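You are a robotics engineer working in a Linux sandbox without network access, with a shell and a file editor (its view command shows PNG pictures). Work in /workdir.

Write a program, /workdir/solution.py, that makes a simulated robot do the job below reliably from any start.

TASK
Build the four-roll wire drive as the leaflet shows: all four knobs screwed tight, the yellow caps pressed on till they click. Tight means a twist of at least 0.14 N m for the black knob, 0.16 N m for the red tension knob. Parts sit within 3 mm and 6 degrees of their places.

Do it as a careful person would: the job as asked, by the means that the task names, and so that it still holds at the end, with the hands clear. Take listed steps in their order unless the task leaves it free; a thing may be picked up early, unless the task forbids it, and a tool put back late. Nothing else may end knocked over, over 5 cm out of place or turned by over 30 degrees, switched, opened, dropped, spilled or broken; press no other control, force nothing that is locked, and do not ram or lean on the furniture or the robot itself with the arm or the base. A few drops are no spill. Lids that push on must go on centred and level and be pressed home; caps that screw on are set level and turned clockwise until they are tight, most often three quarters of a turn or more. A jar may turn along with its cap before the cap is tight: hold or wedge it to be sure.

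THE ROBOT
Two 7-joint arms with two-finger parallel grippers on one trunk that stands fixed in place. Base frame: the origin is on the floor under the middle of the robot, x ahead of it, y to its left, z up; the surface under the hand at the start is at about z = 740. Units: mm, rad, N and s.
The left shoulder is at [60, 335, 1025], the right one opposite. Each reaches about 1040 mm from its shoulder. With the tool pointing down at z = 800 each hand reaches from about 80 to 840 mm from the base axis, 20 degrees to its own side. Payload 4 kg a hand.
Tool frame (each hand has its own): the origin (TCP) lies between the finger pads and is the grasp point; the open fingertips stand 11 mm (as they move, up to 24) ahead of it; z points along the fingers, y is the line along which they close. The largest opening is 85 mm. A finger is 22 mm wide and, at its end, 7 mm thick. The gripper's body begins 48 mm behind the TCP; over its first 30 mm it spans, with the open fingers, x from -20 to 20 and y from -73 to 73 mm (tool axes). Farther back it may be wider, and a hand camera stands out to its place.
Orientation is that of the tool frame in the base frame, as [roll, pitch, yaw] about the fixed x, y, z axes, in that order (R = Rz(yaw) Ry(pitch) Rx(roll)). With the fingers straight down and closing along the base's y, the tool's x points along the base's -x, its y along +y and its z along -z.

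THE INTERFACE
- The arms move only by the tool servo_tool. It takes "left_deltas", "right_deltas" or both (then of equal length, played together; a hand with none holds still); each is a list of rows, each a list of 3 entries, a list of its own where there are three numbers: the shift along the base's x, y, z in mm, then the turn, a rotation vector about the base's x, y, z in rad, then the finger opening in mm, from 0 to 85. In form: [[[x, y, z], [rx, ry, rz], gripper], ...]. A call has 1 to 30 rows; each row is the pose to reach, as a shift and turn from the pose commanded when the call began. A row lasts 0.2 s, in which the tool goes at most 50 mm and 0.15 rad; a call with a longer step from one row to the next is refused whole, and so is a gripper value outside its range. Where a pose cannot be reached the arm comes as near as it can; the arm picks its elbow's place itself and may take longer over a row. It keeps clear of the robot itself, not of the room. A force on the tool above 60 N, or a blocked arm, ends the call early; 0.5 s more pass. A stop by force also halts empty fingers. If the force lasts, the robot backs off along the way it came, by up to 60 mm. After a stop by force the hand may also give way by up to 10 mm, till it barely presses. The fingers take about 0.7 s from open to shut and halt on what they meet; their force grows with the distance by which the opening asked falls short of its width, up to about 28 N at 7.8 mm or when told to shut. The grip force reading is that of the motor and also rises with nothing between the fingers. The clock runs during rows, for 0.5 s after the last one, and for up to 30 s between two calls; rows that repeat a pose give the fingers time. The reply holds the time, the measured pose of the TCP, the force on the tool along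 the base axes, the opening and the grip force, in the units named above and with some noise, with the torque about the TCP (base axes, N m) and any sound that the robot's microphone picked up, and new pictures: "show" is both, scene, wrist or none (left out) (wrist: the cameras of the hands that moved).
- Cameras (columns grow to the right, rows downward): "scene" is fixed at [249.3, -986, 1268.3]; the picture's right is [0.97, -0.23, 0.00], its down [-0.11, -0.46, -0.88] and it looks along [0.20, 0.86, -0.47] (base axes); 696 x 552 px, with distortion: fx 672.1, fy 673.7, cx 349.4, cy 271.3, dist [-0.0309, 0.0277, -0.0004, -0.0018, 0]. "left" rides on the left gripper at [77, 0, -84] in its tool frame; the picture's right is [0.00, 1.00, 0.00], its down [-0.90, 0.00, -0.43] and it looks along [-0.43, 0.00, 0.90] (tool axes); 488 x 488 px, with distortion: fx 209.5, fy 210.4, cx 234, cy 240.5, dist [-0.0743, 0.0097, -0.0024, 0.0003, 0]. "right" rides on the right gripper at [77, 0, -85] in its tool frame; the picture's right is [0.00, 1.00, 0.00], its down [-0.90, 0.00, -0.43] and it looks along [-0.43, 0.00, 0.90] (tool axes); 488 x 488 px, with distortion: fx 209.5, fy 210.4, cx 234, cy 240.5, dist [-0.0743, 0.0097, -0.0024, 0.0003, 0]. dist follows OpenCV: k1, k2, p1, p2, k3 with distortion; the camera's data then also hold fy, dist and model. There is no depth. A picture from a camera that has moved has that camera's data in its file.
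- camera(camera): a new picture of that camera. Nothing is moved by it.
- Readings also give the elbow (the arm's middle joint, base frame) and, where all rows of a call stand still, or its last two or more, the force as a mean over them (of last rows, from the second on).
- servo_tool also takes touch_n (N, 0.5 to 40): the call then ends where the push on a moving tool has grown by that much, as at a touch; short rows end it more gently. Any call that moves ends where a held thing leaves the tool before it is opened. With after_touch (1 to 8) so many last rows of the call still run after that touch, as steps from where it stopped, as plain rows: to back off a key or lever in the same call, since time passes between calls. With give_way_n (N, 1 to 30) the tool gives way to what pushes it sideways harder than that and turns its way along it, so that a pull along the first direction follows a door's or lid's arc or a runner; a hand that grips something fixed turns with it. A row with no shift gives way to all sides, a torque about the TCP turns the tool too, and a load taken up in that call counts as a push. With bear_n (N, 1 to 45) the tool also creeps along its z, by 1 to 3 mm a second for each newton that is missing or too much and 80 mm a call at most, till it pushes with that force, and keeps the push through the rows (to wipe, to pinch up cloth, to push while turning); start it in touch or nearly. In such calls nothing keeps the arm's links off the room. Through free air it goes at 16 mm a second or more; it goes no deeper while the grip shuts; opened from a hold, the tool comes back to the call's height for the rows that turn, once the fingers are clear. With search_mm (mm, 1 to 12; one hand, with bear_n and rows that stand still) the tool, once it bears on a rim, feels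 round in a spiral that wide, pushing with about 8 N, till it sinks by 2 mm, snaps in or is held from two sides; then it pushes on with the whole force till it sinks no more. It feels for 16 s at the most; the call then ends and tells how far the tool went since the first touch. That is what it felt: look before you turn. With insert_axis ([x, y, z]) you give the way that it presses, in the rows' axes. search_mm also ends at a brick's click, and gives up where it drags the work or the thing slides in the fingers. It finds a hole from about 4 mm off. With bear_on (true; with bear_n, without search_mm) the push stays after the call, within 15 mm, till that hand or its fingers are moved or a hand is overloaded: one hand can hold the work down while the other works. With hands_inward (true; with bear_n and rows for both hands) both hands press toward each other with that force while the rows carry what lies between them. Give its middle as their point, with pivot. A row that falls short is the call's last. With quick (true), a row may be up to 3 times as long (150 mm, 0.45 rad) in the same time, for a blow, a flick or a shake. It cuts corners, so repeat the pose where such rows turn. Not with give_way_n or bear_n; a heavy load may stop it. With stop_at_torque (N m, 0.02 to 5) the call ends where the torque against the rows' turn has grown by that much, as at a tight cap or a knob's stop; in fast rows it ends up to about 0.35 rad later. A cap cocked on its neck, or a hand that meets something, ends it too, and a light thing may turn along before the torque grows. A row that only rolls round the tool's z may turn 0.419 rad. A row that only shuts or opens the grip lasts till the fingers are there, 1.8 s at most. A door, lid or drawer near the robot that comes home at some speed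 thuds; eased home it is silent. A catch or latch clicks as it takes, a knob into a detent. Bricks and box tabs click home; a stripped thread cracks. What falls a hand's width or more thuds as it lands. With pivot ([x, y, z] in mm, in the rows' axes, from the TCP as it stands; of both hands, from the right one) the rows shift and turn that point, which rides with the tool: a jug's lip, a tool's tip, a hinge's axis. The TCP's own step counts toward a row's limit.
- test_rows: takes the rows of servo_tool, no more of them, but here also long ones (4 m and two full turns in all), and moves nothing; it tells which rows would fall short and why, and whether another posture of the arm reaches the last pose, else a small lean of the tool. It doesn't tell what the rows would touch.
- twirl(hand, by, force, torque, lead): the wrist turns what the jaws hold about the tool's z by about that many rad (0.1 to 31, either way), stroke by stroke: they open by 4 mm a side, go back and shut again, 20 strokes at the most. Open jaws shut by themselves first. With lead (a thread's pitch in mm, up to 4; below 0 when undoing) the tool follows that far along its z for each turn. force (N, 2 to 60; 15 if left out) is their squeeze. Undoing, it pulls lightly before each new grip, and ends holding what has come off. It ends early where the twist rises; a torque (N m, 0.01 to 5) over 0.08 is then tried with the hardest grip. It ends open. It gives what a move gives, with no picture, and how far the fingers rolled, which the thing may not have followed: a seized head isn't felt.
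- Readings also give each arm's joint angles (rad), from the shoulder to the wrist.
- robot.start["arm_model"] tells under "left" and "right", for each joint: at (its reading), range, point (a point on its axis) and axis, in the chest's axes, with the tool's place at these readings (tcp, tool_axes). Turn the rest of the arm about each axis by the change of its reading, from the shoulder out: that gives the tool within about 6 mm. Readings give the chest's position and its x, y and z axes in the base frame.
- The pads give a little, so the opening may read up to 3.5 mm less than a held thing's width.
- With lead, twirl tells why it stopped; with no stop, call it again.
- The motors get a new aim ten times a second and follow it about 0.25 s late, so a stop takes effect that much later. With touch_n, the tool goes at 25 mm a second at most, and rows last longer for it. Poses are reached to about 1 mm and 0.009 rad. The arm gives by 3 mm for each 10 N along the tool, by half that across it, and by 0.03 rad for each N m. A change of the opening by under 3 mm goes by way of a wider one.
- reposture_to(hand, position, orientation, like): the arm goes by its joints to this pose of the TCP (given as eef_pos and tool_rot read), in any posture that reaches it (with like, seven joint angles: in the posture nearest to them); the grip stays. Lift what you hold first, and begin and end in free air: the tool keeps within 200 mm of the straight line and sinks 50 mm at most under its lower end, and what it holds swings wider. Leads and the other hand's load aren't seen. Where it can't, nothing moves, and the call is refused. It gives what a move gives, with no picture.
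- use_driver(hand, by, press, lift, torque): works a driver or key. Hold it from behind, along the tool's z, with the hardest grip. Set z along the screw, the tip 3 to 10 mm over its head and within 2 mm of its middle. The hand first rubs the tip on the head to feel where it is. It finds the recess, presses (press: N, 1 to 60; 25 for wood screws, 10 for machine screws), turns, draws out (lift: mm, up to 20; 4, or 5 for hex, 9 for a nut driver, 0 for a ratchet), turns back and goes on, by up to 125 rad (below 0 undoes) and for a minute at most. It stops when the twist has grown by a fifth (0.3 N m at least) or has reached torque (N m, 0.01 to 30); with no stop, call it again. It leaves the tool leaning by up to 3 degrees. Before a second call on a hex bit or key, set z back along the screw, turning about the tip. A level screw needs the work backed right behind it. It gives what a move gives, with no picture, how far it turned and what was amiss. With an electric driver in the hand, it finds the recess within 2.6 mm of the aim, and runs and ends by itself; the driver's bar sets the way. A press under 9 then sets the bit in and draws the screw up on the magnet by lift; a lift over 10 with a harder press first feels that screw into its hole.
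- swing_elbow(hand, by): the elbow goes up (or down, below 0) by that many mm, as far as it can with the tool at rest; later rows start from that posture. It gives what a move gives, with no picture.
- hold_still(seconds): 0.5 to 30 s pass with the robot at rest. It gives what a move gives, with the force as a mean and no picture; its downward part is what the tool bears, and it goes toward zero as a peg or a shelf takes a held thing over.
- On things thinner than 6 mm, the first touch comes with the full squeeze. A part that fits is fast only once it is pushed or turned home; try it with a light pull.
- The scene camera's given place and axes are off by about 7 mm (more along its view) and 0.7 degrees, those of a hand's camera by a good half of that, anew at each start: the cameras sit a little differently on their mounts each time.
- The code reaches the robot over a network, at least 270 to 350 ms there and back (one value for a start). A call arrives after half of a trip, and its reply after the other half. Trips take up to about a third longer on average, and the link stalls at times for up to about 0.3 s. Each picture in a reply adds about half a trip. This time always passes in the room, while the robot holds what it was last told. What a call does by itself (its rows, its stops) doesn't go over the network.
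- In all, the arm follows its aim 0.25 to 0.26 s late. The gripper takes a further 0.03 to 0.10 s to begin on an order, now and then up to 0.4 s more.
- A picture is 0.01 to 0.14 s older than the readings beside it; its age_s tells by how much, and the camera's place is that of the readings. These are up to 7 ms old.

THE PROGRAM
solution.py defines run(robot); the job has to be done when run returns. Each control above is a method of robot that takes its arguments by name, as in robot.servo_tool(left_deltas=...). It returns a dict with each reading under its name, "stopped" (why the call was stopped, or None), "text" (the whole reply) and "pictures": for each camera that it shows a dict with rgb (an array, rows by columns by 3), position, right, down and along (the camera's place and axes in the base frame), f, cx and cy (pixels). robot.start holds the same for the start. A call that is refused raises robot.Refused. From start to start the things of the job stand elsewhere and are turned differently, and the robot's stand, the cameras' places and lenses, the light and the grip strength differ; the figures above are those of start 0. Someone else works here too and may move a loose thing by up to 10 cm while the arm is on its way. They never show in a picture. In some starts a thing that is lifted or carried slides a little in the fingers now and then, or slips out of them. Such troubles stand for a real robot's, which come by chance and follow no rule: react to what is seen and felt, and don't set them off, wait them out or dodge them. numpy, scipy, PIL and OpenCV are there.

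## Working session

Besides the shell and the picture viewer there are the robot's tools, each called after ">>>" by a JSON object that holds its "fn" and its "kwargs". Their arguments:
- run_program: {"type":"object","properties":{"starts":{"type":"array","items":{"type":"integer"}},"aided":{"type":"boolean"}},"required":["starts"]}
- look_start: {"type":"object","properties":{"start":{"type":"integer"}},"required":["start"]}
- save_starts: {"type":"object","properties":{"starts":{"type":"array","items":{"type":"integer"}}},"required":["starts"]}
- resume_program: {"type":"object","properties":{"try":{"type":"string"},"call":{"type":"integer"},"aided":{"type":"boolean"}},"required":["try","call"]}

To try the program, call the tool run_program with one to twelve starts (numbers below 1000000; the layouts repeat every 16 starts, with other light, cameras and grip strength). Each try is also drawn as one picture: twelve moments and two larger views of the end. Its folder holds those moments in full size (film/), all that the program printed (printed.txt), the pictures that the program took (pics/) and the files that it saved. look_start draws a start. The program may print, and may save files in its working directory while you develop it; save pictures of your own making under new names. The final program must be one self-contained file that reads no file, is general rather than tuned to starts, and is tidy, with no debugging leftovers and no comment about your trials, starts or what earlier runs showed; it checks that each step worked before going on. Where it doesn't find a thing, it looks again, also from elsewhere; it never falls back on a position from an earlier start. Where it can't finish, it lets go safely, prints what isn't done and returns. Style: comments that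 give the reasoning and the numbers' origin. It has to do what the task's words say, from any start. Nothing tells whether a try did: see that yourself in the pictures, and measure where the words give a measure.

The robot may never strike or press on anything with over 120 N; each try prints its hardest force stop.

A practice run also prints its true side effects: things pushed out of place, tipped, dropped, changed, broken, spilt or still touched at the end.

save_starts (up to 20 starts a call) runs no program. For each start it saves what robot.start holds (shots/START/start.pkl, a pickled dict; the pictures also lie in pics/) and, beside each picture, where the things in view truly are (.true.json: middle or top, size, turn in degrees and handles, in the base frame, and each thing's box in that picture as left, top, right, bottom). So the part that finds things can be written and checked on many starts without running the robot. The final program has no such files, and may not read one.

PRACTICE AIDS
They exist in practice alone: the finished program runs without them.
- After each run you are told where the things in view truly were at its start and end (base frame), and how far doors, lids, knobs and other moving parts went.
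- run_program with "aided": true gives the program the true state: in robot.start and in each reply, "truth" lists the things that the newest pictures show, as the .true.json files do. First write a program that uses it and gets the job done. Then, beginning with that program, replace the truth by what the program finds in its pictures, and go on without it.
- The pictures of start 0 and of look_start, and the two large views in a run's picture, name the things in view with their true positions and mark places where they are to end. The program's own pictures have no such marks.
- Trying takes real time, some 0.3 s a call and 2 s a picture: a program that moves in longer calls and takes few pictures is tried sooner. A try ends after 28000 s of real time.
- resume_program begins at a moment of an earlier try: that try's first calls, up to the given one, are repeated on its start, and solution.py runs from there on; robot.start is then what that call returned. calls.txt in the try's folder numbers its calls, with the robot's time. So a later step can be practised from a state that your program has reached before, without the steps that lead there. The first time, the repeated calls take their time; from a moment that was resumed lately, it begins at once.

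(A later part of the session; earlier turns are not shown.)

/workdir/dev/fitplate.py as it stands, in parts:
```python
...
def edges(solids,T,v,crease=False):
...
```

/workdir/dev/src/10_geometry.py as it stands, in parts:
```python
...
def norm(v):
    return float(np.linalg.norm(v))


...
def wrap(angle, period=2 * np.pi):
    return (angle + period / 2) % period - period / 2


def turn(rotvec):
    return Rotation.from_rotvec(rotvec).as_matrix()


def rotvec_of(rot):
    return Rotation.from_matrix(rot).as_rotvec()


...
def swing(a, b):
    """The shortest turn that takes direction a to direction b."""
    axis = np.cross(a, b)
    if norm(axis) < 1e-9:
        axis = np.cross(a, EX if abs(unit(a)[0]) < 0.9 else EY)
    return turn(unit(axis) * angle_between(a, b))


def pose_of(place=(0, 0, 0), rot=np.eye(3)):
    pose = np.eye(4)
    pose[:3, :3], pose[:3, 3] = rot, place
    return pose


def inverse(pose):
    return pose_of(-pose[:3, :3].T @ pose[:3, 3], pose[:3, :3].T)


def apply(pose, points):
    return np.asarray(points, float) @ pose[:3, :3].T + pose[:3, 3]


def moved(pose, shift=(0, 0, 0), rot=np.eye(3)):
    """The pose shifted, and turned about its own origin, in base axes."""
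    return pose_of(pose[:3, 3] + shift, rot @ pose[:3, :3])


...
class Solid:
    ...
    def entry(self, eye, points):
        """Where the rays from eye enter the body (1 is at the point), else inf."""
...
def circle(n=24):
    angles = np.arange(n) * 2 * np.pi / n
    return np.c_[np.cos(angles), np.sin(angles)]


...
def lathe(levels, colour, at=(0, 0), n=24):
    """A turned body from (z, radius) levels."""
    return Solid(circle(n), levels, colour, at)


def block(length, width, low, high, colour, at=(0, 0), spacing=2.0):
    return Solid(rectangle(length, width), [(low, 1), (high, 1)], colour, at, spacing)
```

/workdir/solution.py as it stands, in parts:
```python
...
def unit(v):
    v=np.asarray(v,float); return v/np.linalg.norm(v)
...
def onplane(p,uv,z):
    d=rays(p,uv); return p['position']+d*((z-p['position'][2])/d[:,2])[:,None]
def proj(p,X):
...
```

View /workdir/pics/a.png

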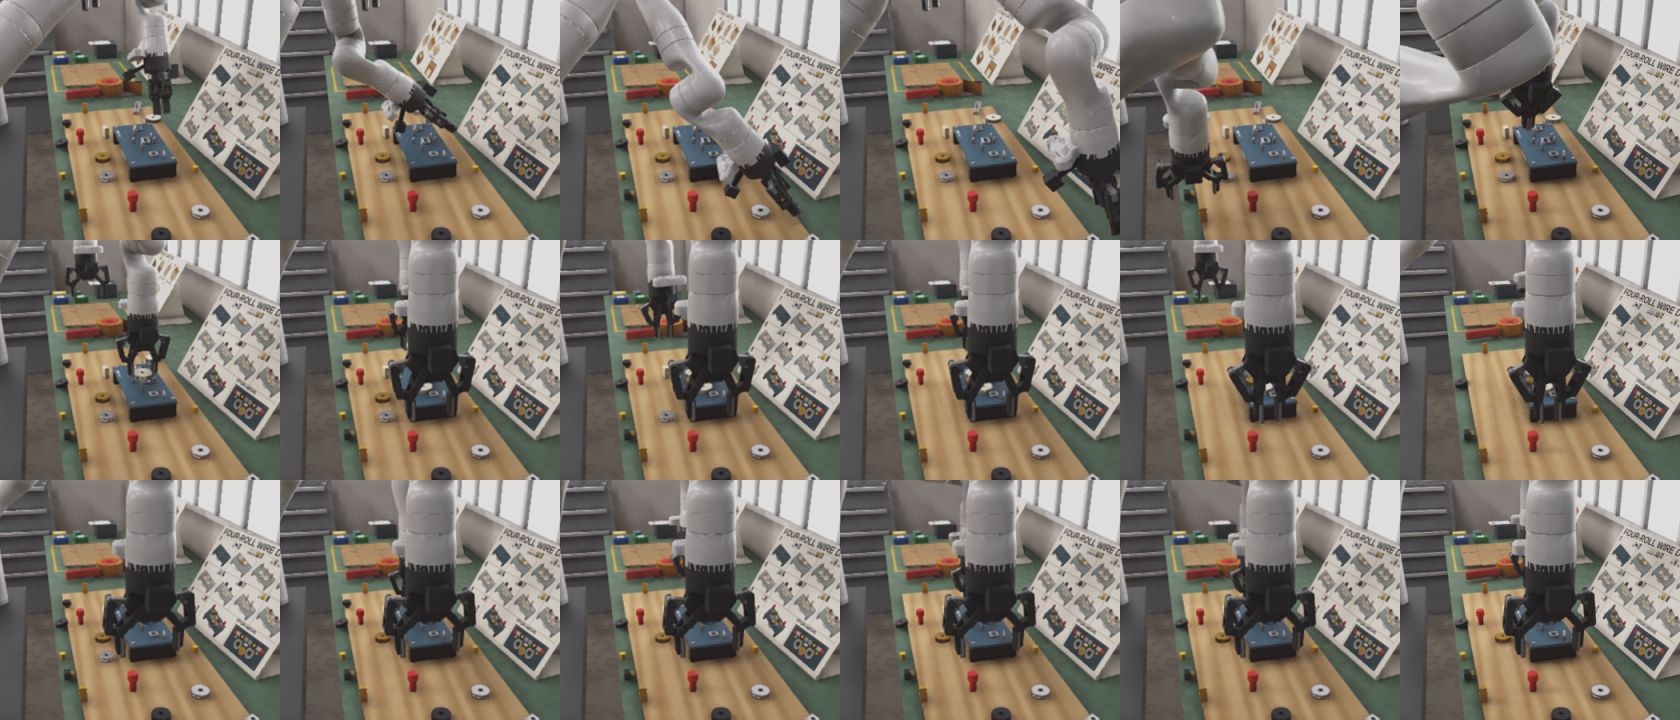

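```bash
cd /workdir/dev && cat > src/00_head.py <<'EOF'
"""Builds the four-roll wire drive in the order of its leaflet.

The base plate is both the work and the target on which the hand cameras are
calibrated. Each loose part is found by colour, measured by fitting its shape
to the pictures, looked at again just before it is gripped, checked in the
fingers, set in its place and checked there.
"""
import itertools
from dataclasses import dataclass, field
from functools import cached_property, lru_cache

import cv2
import numpy as np
from scipy import ndimage
from scipy.spatial.transform import Rotation


class Setback(Exception):
    """A step did not work out; it may be tried again."""


EOF
cat > src/20_shapes.py <<'EOF'
# ------------------------------------------------------------------ the kit
# Sizes were measured by fitting these shapes to close pictures. The plate's
# frame lies in the middle of its top face, x toward the pressure arms.

BENCH_Z = 740       # from the task; only a first guess, the pictures refine it
BENCH_DROP = 60     # the bench lies this far below the plate's top,
BOARD_DROP = 50     # and the wooden board under the plate this far
PLATE_SIZE = (120, 250)

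SHAFTS = [(-10.35, 45), (-10.35, -45)]
PINION_PIN = (-24, 0)
END_SOCKETS = [(10.1, 82), (10.1, -82)]
MID_SOCKET = (10.1, 0)
PIVOTS = [(30.5, 13), (30.5, -13)]
AXLES = [(30.5, 45), (30.5, -45)]
STUDS = [(30.5, 104), (30.5, -104)]
BOLTS = list(itertools.product((52.5, -50), (110.4, -110.4)))

PLATE = [
    block(119.2, 248.9, -8, 0, "blue", spacing=4.1),    # inside its rounded edge
    block(19.5, 30.4, 0, 6.6, "steel", MID_SOCKET),
    lathe([(0, 4), (13.7, 4), (16.7, 2.2)], "steel", PINION_PIN),
    *(block(19.5, 21.6, 0, 6.6, "steel", at) for at in END_SOCKETS),
    *(lathe([(0, 5), (23.2, 5), (24.2, 4)], "steel", at) for at in SHAFTS),
    *(lathe([(24.2, 3), (32.1, 3), (33.6, 1.8)], "steel", at) for at in SHAFTS),
    *(lathe([(0, 4), (15.6, 4), (18.6, 2.2)], "steel", at) for at in PIVOTS),
    *(lathe([(0, 4), (11.1, 4), (12.1, 3.2)], "steel", at) for at in STUDS),
    *(lathe([(12.1, 3), (22, 3), (23.5, 1.8)], "steel", at) for at in STUDS),
    *(lathe([(0, 4), (3, 4)], "steel", at, 12) for at in BOLTS),
]


EOF
cat > src/30_gripper.py <<'EOF'
# -------------------------------------------------------------- the gripper
# Its shape in the tool frame, after the task's figures and the pictures.

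WIDE_OPEN = 85
CAMERA = pose_of((76.85, 0, -84.35), turn(-0.4436 * EY) @ turn(np.pi / 2 * EZ))


def fingertip(gap):
    """How far the fingertips stand ahead of the TCP: they ride on 57.5 mm links."""
    return np.sqrt(57.5 ** 2 - (gap / 2 - 5.5) ** 2) - 33


def lattice(xs, ys, zs):
    return np.array(list(itertools.product(xs, ys, zs)), float)


@lru_cache(maxsize=None)
def finger_pieces(gap):
    """Points on the convex pieces of both fingers and of the palm."""
    pad = lattice(np.linspace(-11, 11, 7), (0, 4, 8), (0, 5, 10, 19, 28, 37))
    knuckle = [(x, y, z) for x in (-14, 0, 14)
               for y, z in ((6, 22), (12, 22), (17, 29), (22, 36), (31, 48), (31, 60), (6, 48))]
    links = [(x, y, z) for x in (-20, 0, 20)
             for y, z in ((1, 40), (13, 39), (24, 60), (24, 75), (-1, 48))]
    pieces = [(np.array(piece) * (1, 1, -1) + (0, gap / 2, fingertip(gap))) * (1, side, 1)
              for piece in (pad, knuckle, links) for side in (1, -1)]
    return pieces + [lattice((-30, 0, 30), (-40, -20, 0, 20, 40), (-48, -75))]


@lru_cache(maxsize=None)
def hand_points(gap):
    """Points all over the hand, with its camera and the wrist, to test for room."""
    wrist = [np.c_[46 * circle(12), np.full(12, z)] for z in (-90, -140, -200, -260, -320)]
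    camera = lattice((60, 85, 110), (-24, 0, 24), (-72, -115))
    bulge = lattice((80,), (-45, 0, 45), (-130, -170))
    return np.vstack([*finger_pieces(gap), *wrist, camera, bulge])


EOF
cat > src/40_vision.py <<'EOF'
# ------------------------------------------------------------------- vision

WOOD = np.array([185, 157, 111.0])      # each camera is balanced to see the board so

# Mean and spread of log(R/G), log(G/B) and log(G) in balanced pictures.
PALETTE = {
    "wood": ((0.16, 0.31, 5.0), (0.045, 0.06, 0.3)),
    "green": ((-0.16, 0.15, 4.5), (0.05, 0.035, 0.4)),
    "rim": ((0.0, 0.22, 4.7), (0.06, 0.03, 0.25)),      # the two blurred together
    "blue": ((-0.28, -0.12, 4.6), (0.09, 0.05, 0.4)),
    "gold": ((0.18, 0.8, 4.9), (0.1, 0.13, 0.45)),
    "red": ((0.8, 0.1, 4.2), (0.17, 0.1, 0.4)),
    "white": ((0.05, 0.11, 5.2), (0.035, 0.05, 0.25)),
    "steel": ((0.01, 0.03, 4.9), (0.035, 0.04, 0.3)),
    "black": ((0.04, 0.03, 4.0), (0.05, 0.05, 0.35)),
}
COLOURS = list(PALETTE)


class View:
    """One picture of a hand's camera."""

    def __init__(self, picture, hand):
        self.picture, self.hand, self.gap = picture, hand, round(hand.gap)
        axes = np.column_stack([picture[name] for name in ("right", "down", "along")])
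        self.given = pose_of(picture["position"], turn(rotvec_of(axes)))
        self.tool = self.given @ inverse(CAMERA)
        self.focal = np.array([picture["f"], picture["fy"]])
        self.centre = np.array([picture["cx"], picture["cy"]])

    @property
    def pose(self):
        return self.given @ self.hand.mount

    @property
    def eye(self):
        return self.pose[:3, 3]

    def project(self, points):
        """Pixels of base-frame points, by OpenCV's lens model."""
        local = apply(inverse(self.pose), points)
        x, y = np.clip(local[..., :2] / np.maximum(local[..., 2:], 1), -3, 3).T
        k1, k2, p1, p2, k3 = self.picture["dist"]
        r = x * x + y * y
        radial = 1 + r * (k1 + r * (k2 + r * k3))
        bent = [x * radial + 2 * p1 * x * y + p2 * (r + 2 * x * x),
                y * radial + 2 * p2 * x * y + p1 * (r + 2 * y * y)]
        return np.array(bent).T * self.focal + self.centre

    def on_level(self, pixels, z):
        """Where the rays through these pixels meet the level z."""
        bent = ((pixels - self.centre) / self.focal).reshape(-1, 1, 2)
        flat = cv2.undistortPoints(bent, np.eye(3), np.array(self.picture["dist"]))[:, 0]
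        rays = np.c_[flat, np.ones(len(flat))] @ self.pose[:3, :3].T
        return self.eye + rays * (z - self.eye[2]) / rays[:, 2:]

    def fill(self, canvas, points, value, origin=(0, 0)):
        """Paints the convex hull of the points, to a sixteenth of a pixel."""
        pixels = np.round((self.project(points) - origin) * 16).astype(np.int32)
        cv2.fillConvexPoly(canvas, cv2.convexHull(pixels), value, cv2.LINE_8, 4)

    @cached_property
    def clear(self):
        """1 where the hand's own fingers do not hide the room."""
        mask = np.ones(self.picture["rgb"].shape[:2], np.uint8)
        for piece in finger_pieces(self.gap):
            self.fill(mask, apply(self.tool, piece), 0)
        return cv2.erode(mask, np.ones((5, 5)), borderValue=0, borderType=cv2.BORDER_CONSTANT)

    def sees(self, pixels):
        return sample(self.clear, pixels, cv2.INTER_NEAREST) > 0

    def rgb(self, pixels):
        return sample(self.picture["rgb"], pixels, cv2.INTER_CUBIC) * self.hand.gain


def sample(image, pixels, how):
    grid = np.float32(pixels).reshape(-1, pixels.shape[-2], 2)
    return cv2.remap(image, grid, None, how).reshape(pixels.shape[:-1] + image.shape[2:])


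def shares(rgb):
    """How much each pixel belongs to each colour of the palette (last axis)."""
    r, g, b = np.moveaxis(np.log(np.float32(rgb) + 10), -1, 0)
    mean, spread = np.float32(list(PALETTE.values())).transpose(1, 0, 2)
    off = (np.stack([r - g, g - b, g], -1)[..., None, :] - mean) / spread
    likely = (1 + np.sum(off * off, -1) / 4) ** -4     # heavy tails, for blurred edges
    return likely / likely.sum(-1, keepdims=True)


def visible_edges(solids, pose, view, screens=()):
    """Points on the outlines and creases of a shape that a view shows.

    Gives the points, their pixels, the outward normals in the picture, the
    colours inside and which points are on an outline. Screens are (solid,
    pose) pairs that may stand in the way.
    """
    eye = apply(inverse(pose), view.eye)
    found = []
    for solid in solids:
        facing = (solid.normals @ eye > solid.offsets)[solid.faces]
        outline = facing[:, 0] != facing[:, 1]
        keep = np.flatnonzero(outline | facing.all(1) & solid.sharp)
        for other in solids:
            if other is not solid:
                t = other.entry(eye, solid.points[keep])
                keep = keep[t > (9 if other.colour == solid.colour else 0.995)]
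        found.append((solid.points[keep], solid.tangents[keep], solid.outward[keep],
                      np.full(len(keep), COLOURS.index(solid.colour)), outline[keep]))
    points, tangents, outward, colours, outline = map(np.concatenate, zip(*found))
    world = apply(pose, [points, points + 0.1 * tangents, points + 0.1 * outward])
    pixels, ahead, beside = view.project(world)
    normals = unit(ahead - pixels)[:, ::-1] * (1, -1)
    normals *= np.sign(np.sum(normals * (beside - pixels), 1, keepdims=True))
    keep = view.sees(pixels)
    for solid, place in screens:
        back = inverse(place)
        keep &= solid.entry(apply(back, view.eye), apply(back, world[0])) > 0.99
    return world[0][keep], pixels[keep], normals[keep], colours[keep], outline[keep]


def edge_offsets(view, pixels, normals, colours, outline, reach):
    """How far along each normal the picture's edge lies (pixels), and how sure it is."""
    steps = np.arange(-reach - 2, reach + 2.01, 0.5)
    rgb = view.rgb(pixels[:, None] + normals[:, None] * steps[:, None])
    slope = rgb[:, 2:] - rgb[:, :-2]
    # A change of hue counts for more than one of brightness, which shadows also make.
    strength = np.linalg.norm(slope - 0.6 * slope.mean(2, keepdims=True), axis=2)
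    before, here, after = strength[:, 1:-3], strength[:, 2:-2], strength[:, 3:-1]
    rows = np.arange(len(pixels))
    own = shares(rgb)[rows, :, colours]
    suits = (0.25 + own[:, :-6]) * (1.25 - own[:, 6:] * outline[:, None])
    near = np.exp(-0.5 * (steps[3:-3] / reach) ** 2)
    best = np.argmax(here * suits * near * (here >= np.maximum(before, after)), 1)
    before, here, after = before[rows, best], here[rows, best], after[rows, best]
    peak = np.clip(0.5 * (before - after) / np.minimum(before - 2 * here + after, -1e-6), -0.5, 0.5)
    return steps[3:-3][best] + 0.5 * peak, np.clip(here / 15, 0, 1)


def fit(solids, pose, views, spread, reaches, axes=np.eye(3), screens=(), hands=()):
    """The pose, near the given one, whose edges match the views best.

    Spread is how far the pose may be off: three shifts and three turns, along
    the given axes. Each reach (pixels) is one round of searching for edges.
    The camera mounts of the listed hands are fitted along with the pose.
    """
    spread = np.r_[spread, [4, 4, 4, 0.01, 0.01, 0.01] * len(hands)]    # the task's figures
    stiffness = 1 / np.maximum(spread, 1e-4) ** 2
    total = np.zeros(len(spread))
    for reach in reaches:
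        middle = apply(pose, solids[0].middle)
        slopes, offsets, sureness = [np.zeros((0, len(spread)))], [[]], [[]]
        for view in views:
            points, pixels, normals, colours, outline = visible_edges(solids, pose, view, screens)
            if not len(points):
                continue
            offset, sure = edge_offsets(view, pixels, normals, colours, outline, reach)
            nudged = view.project(points + 0.1 * np.eye(3)[:, None])
            pull = np.sum((nudged - pixels) * normals, 2).T / 0.1
            columns = [pull @ axes, np.cross(points - middle, pull) @ axes]
            for hand in hands:
                seen = -view.pose[:3, :3] * (hand is view.hand)
                columns += [pull @ seen, np.cross(points - view.eye, pull) @ seen]
            slopes.append(np.hstack(columns))
            offsets.append(offset)
            sureness.append(sure)
        slopes, offsets, sureness = map(np.concatenate, (slopes, offsets, sureness))
        step = np.zeros(len(spread))
        for scale in reach * np.array([1, 0.5, 0.3, 0.2, 0.2, 0.2]):    # outliers fade out
            weighted = slopes.T * sureness / (1 + ((offsets - slopes @ step) / scale) ** 2)
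            step = np.linalg.solve(weighted @ slopes + np.diag(stiffness),
                                   weighted @ offsets - stiffness * total)
        total += step
        pose = pose_of(middle + axes @ step[:3], turn(axes @ step[3:6])) @ moved(pose, -middle)
        for hand, change in zip(hands, step[6:].reshape(-1, 6)):
            hand.mount = hand.mount @ pose_of(change[:3], turn(change[3:]))
    return pose


EOF
cat > src/50_hand.py <<'EOF'
# ----------------------------------------------------------------- the arms

UPPER_ARM, FOREARM, WRIST = 420.8, 314.3, 309.5     # from robot.start["arm_model"]
ROW_SHIFT, ROW_TURN, ROW_ROLL = 45, 0.14, 0.41      # just inside servo_tool's limits
MAX_ROWS = 30


def tool_axes(heading, lean=(0, 0, 0)):
    """Fingers down with the camera toward the heading, then turned by lean."""
    return turn(lean) @ turn(EZ * heading) @ np.diag([1.0, -1, -1])


def eased(count):
    """Fractions of a way, for steps of 1 / count at most that start and end gently."""
    n = int(np.ceil(count + 1.5))
    steps = np.minimum(1, np.minimum(np.arange(1, n + 1) / 2, np.arange(n, 0, -1) / 3))
    return np.cumsum(steps) / steps.sum()


class Hand:
    """One arm with its gripper and camera."""

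    def __init__(self, robot, name):
        self.robot, self.name, self.reply = robot, name, robot.start
        self.side = 1 if name == "left" else -1
        self.shoulder = np.array([60, 332 * self.side, 1025.0])
        self.mount = np.eye(4)      # from the camera's given pose to its true one
        self.gain = np.ones(3)      # white balance
        self.bias = np.zeros(3)     # from the TCP's reading to where the camera's place puts it
        self.opening = WIDE_OPEN
        self.aim = self.pose        # rows count from the pose commanded last
        self.view = View(robot.start["pictures"][name], self)

    def reading(self, key):
        return np.array(self.reply[f"{self.name}_{key}"], float)

    @property
    def pose(self):
        rot = Rotation.from_euler("xyz", self.reading("tool_rot")).as_matrix()
        return pose_of(self.reading("eef_pos") + self.bias, rot)

    @property
    def gap(self):
        return float(self.reading("finger_gap"))

    def stance(self, pose):
        """A pose as the arm takes it: wrist, bearing, roll of the last joint, lean."""
        wrist = apply(pose, -WRIST * EZ) - self.shoulder
        lean = swing(-EZ, pose[:3, 2])
        x, y, _ = lean.T @ pose[:3, 0]
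        bearing = np.arctan2(wrist[1], wrist[0])
        return wrist, bearing, wrap(np.arctan2(y, x) - bearing), rotvec_of(lean)

    def line(self, start, end, stride=ROW_SHIFT):
        """Poses from start to end that turn the way which the last joint allows."""
        ends = []
        for pose in (start, end):
            _, bearing, roll, lean = self.stance(pose)
            ends.append(np.r_[pose[:3, 3], lean, bearing + roll])
        span = ends[1] - ends[0]
        if abs(wrap(span[6])) < 0.3:
            span[6] = wrap(span[6])
        count = max(norm(span[:3]) / stride, (norm(span[3:6]) + abs(span[6])) / ROW_TURN)
        return [pose_of(at[:3], tool_axes(at[6], at[3:6]))
                for at in ends[0] + eased(count)[:, None] * span]

    def rows(self, path, openings=None):
        rows, spin = [], np.zeros(3)
        for pose, opening in zip(path, openings or [self.opening] * len(path)):
            short = rotvec_of(pose[:3, :3] @ self.aim[:3, :3].T)
            long = short - 2 * np.pi * unit(short)
            spin = short if norm(short - spin) <= norm(long - spin) else long
            rows.append([(pose - self.aim)[:3, 3].tolist(), spin.tolist(), float(opening)])
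        return {f"{self.name}_deltas": rows}

    def take(self, reply, aim):
        """Notes a reply. A call that was stopped or fell short aims where it ended."""
        self.reply = reply
        if self.name in reply.get("pictures", ()):
            self.view = View(reply["pictures"][self.name], self)
            self.bias = self.view.tool[:3, 3] - self.reading("eef_pos")
        off = inverse(aim) @ self.pose
        short = norm(off[:3, 3]) > 4 or norm(rotvec_of(off[:3, :3])) > 0.03
        self.aim = self.pose if reply["stopped"] or short and "out of reach" in reply["text"] else aim


def look_together(hands, goals):
    """Takes the hands to their goals at once and gives their views from there."""
    paths = [hand.line(hand.aim, goal) for hand, goal in zip(hands, goals)]
    length = max(map(len, paths)) + 1
    paths = [path + path[-1:] * (length - len(path)) for path in paths]
    for first in range(0, length, MAX_ROWS):
        options = {"show": "wrist"} if first + MAX_ROWS >= length else {}
        pieces = [path[first:first + MAX_ROWS] for path in paths]
        for hand, piece in zip(hands, pieces):
            options.update(hand.rows(piece))
        reply = hands[0].robot.servo_tool(**options)
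        for hand, piece in zip(hands, pieces):
            hand.take(reply, piece[-1])
    return [hand.view for hand in hands]


EOF
cat > hook.py <<'EOF'


# ======================= development harness (not part of the solution)
import pickle as _pk, time as _time, traceback as _tb
_LOG = open('log.txt', 'w')
def log(*a):
    print(*a, file=_LOG, flush=True)
class _Proxy:
    def __init__(s, robot):
        s._r = robot; s.start = robot.start; s.Refused = robot.Refused; s._n = 0; s._t0 = _time.time()
        s._f = open('replies.pkl', 'wb'); s._known = set(robot.start); s._save('start', {}, robot.start)
    def _save(s, name, kw, r):
        q = dict(r)
        q['pictures'] = {c: {k: v for k, v in p.items() if k != 'rgb'} | {'png': cv2.imencode('.png', p['rgb'], [cv2.IMWRITE_PNG_COMPRESSION, 1])[1]} for c, p in (r.get('pictures') or {}).items()}
        _pk.dump((name, kw, q), s._f); s._f.flush()
    def __getattr__(s, name):
        f = getattr(s._r, name)
        def call(**kw):
            try: r = f(**kw)
            except s.Refused as e:
                log('REFUSED', name, e); raise
            s._n += 1; s._save(name, kw, r); s.last = r if 'clock' in r else getattr(s, 'last', None)
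            opts = {k: (len(v) if k.endswith('deltas') else v) for k, v in kw.items()}
            if 'left_eef_pos' not in r:
                log(' ', s._n, name, opts, r['text'][:300].replace('\n', ' | ')); return r
            extra = [l for l in r['text'].split('\n') if l.split(':')[0] not in s._known and 'allow a turn' not in l and 'mean force' not in l]
            for h in ('left', 'right'):
                if h + '_deltas' in kw or kw.get('hand') == h:
                    o = {k: v for k, v in opts.items() if not k.endswith('deltas') and k != 'hand'}
                    log(' ', s._n, f"{r['clock']}s/{_time.time()-s._t0:.0f}", h[0].upper(), opts.get(h + '_deltas', name), o or '', r[h + '_eef_pos'], 'F', r.get(h + '_mean force', r[h + '_ft_force']), 'Tz', r[h + '_wrist_torque'][2], 'g', r[h + '_finger_gap'], r[h + '_finger_force'], 'j', [round(j, 1) for j in r[h + '_joint angles'][2:]], extra or '')
            return r
        return call
_run = run
def run(robot):
    global PROXY
    PROXY = _Proxy(robot)
    try: _run(PROXY)
    except Exception:
        log(_tb.format_exc()); print(_tb.format_exc()[-600:])
    log('cpu', _time.process_time(), 'real', _time.time() - PROXY._t0)
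EOF
cat > ex6.py <<'EOF'
def rough_plate(views):
    z = BENCH_Z + BENCH_DROP
    points = []
    for view in views:
        r, g, b = cv2.split(cv2.GaussianBlur(np.float32(view.picture["rgb"]), (0, 0), 1) + 4)
        labels, count = ndimage.label((b > 1.28 * r) & (b > 1.05 * g) & (b > 50) & (view.clear > 0))
        sizes = np.bincount(labels.ravel())[1:]
        if count and sizes.max() > 500:
            P = view.on_level(np.argwhere(labels == 1 + sizes.argmax())[:, ::-1], z)
            points.append(P); log('rect', cv2.minAreaRect(np.float32(P[:, :2])))
    rects = [cv2.minAreaRect(np.float32(P[:, :2])) for P in points]
    return np.r_[min(rects, key=lambda r: abs(max(r[1]) - 250))[0], z]

def run(robot):
    hands = [Hand(robot, n) for n in ('left', 'right')]
    c = rough_plate([h.view for h in hands])
    # eye (x, y, z) from plate, heading, lean for the left hand
    for eye, heading, lean in (((-120, 190, 200), -2.6, (0, -0.35, 0)), ((0, 130, 190), -1.57, (-0.5, 0, 0)),
                               ((-70, 150, 260), 0, (0, 0, 0)), ((140, 150, 260), 0, (0, 0, 0)),
                               ((140, 380, 260), 0, (0, 0, 0)), ((-70, 380, 260), 0, (0, 0, 0)), ((-200, 120, 260), -2.5, (0, 0, 0))):
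        goals = []
        for h in hands:
            s = h.side
            R = tool_axes(heading * s, np.array(lean) * (s, 1, s))
            goals.append(pose_of(c + np.array(eye) * (1, s, 1) - R @ CAMERA[:3, 3], R))
        look_together(hands, goals)
        for h, g in zip(hands, goals):
            log('   err', (h.view.tool - g)[:3, 3].round(1), rotvec_of(h.view.tool[:3, :3] @ g[:3, :3].T).round(3), 'bias', h.bias.round(1), rotvec_of(h.view.tool[:3, :3] @ h.pose[:3, :3].T).round(3))
EOF
cat > build.sh <<'EOF'
#!/bin/bash
# usage: build.sh [extra files...]  -> solution.py with the harness;  build.sh final -> clean
cd /workdir/dev
if [ "$1" = final ]; then cat src/*.py > ../solution.py; else cat src/*.py "$@" hook.py > ../solution.py; fi
python3 -m py_compile ../solution.py && wc -l ../solution.py
EOF
chmod +x build.sh; ./build.sh ex6.py; python3 -c "
exec(''.join(open(f).read() for f in sorted(__import__('glob').glob('src/*.py'))))
print(rotvec_of(CAMERA[:3,:3]), CAMERA.round(3), eased(0.1),eased(3))"
```

```text
571 ../solution.py
[-0.34788485 -0.34788485  1.54265684] [[  0.     -0.903  -0.429  76.85 ]
 [  1.      0.      0.      0.   ]
 [  0.     -0.429   0.903 -84.35 ]
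 [  0.      0.      0.      1.   ]] [0.6 1. ] [0.14285714 0.42857143 0.71428571 0.9047619  1.        ]
```

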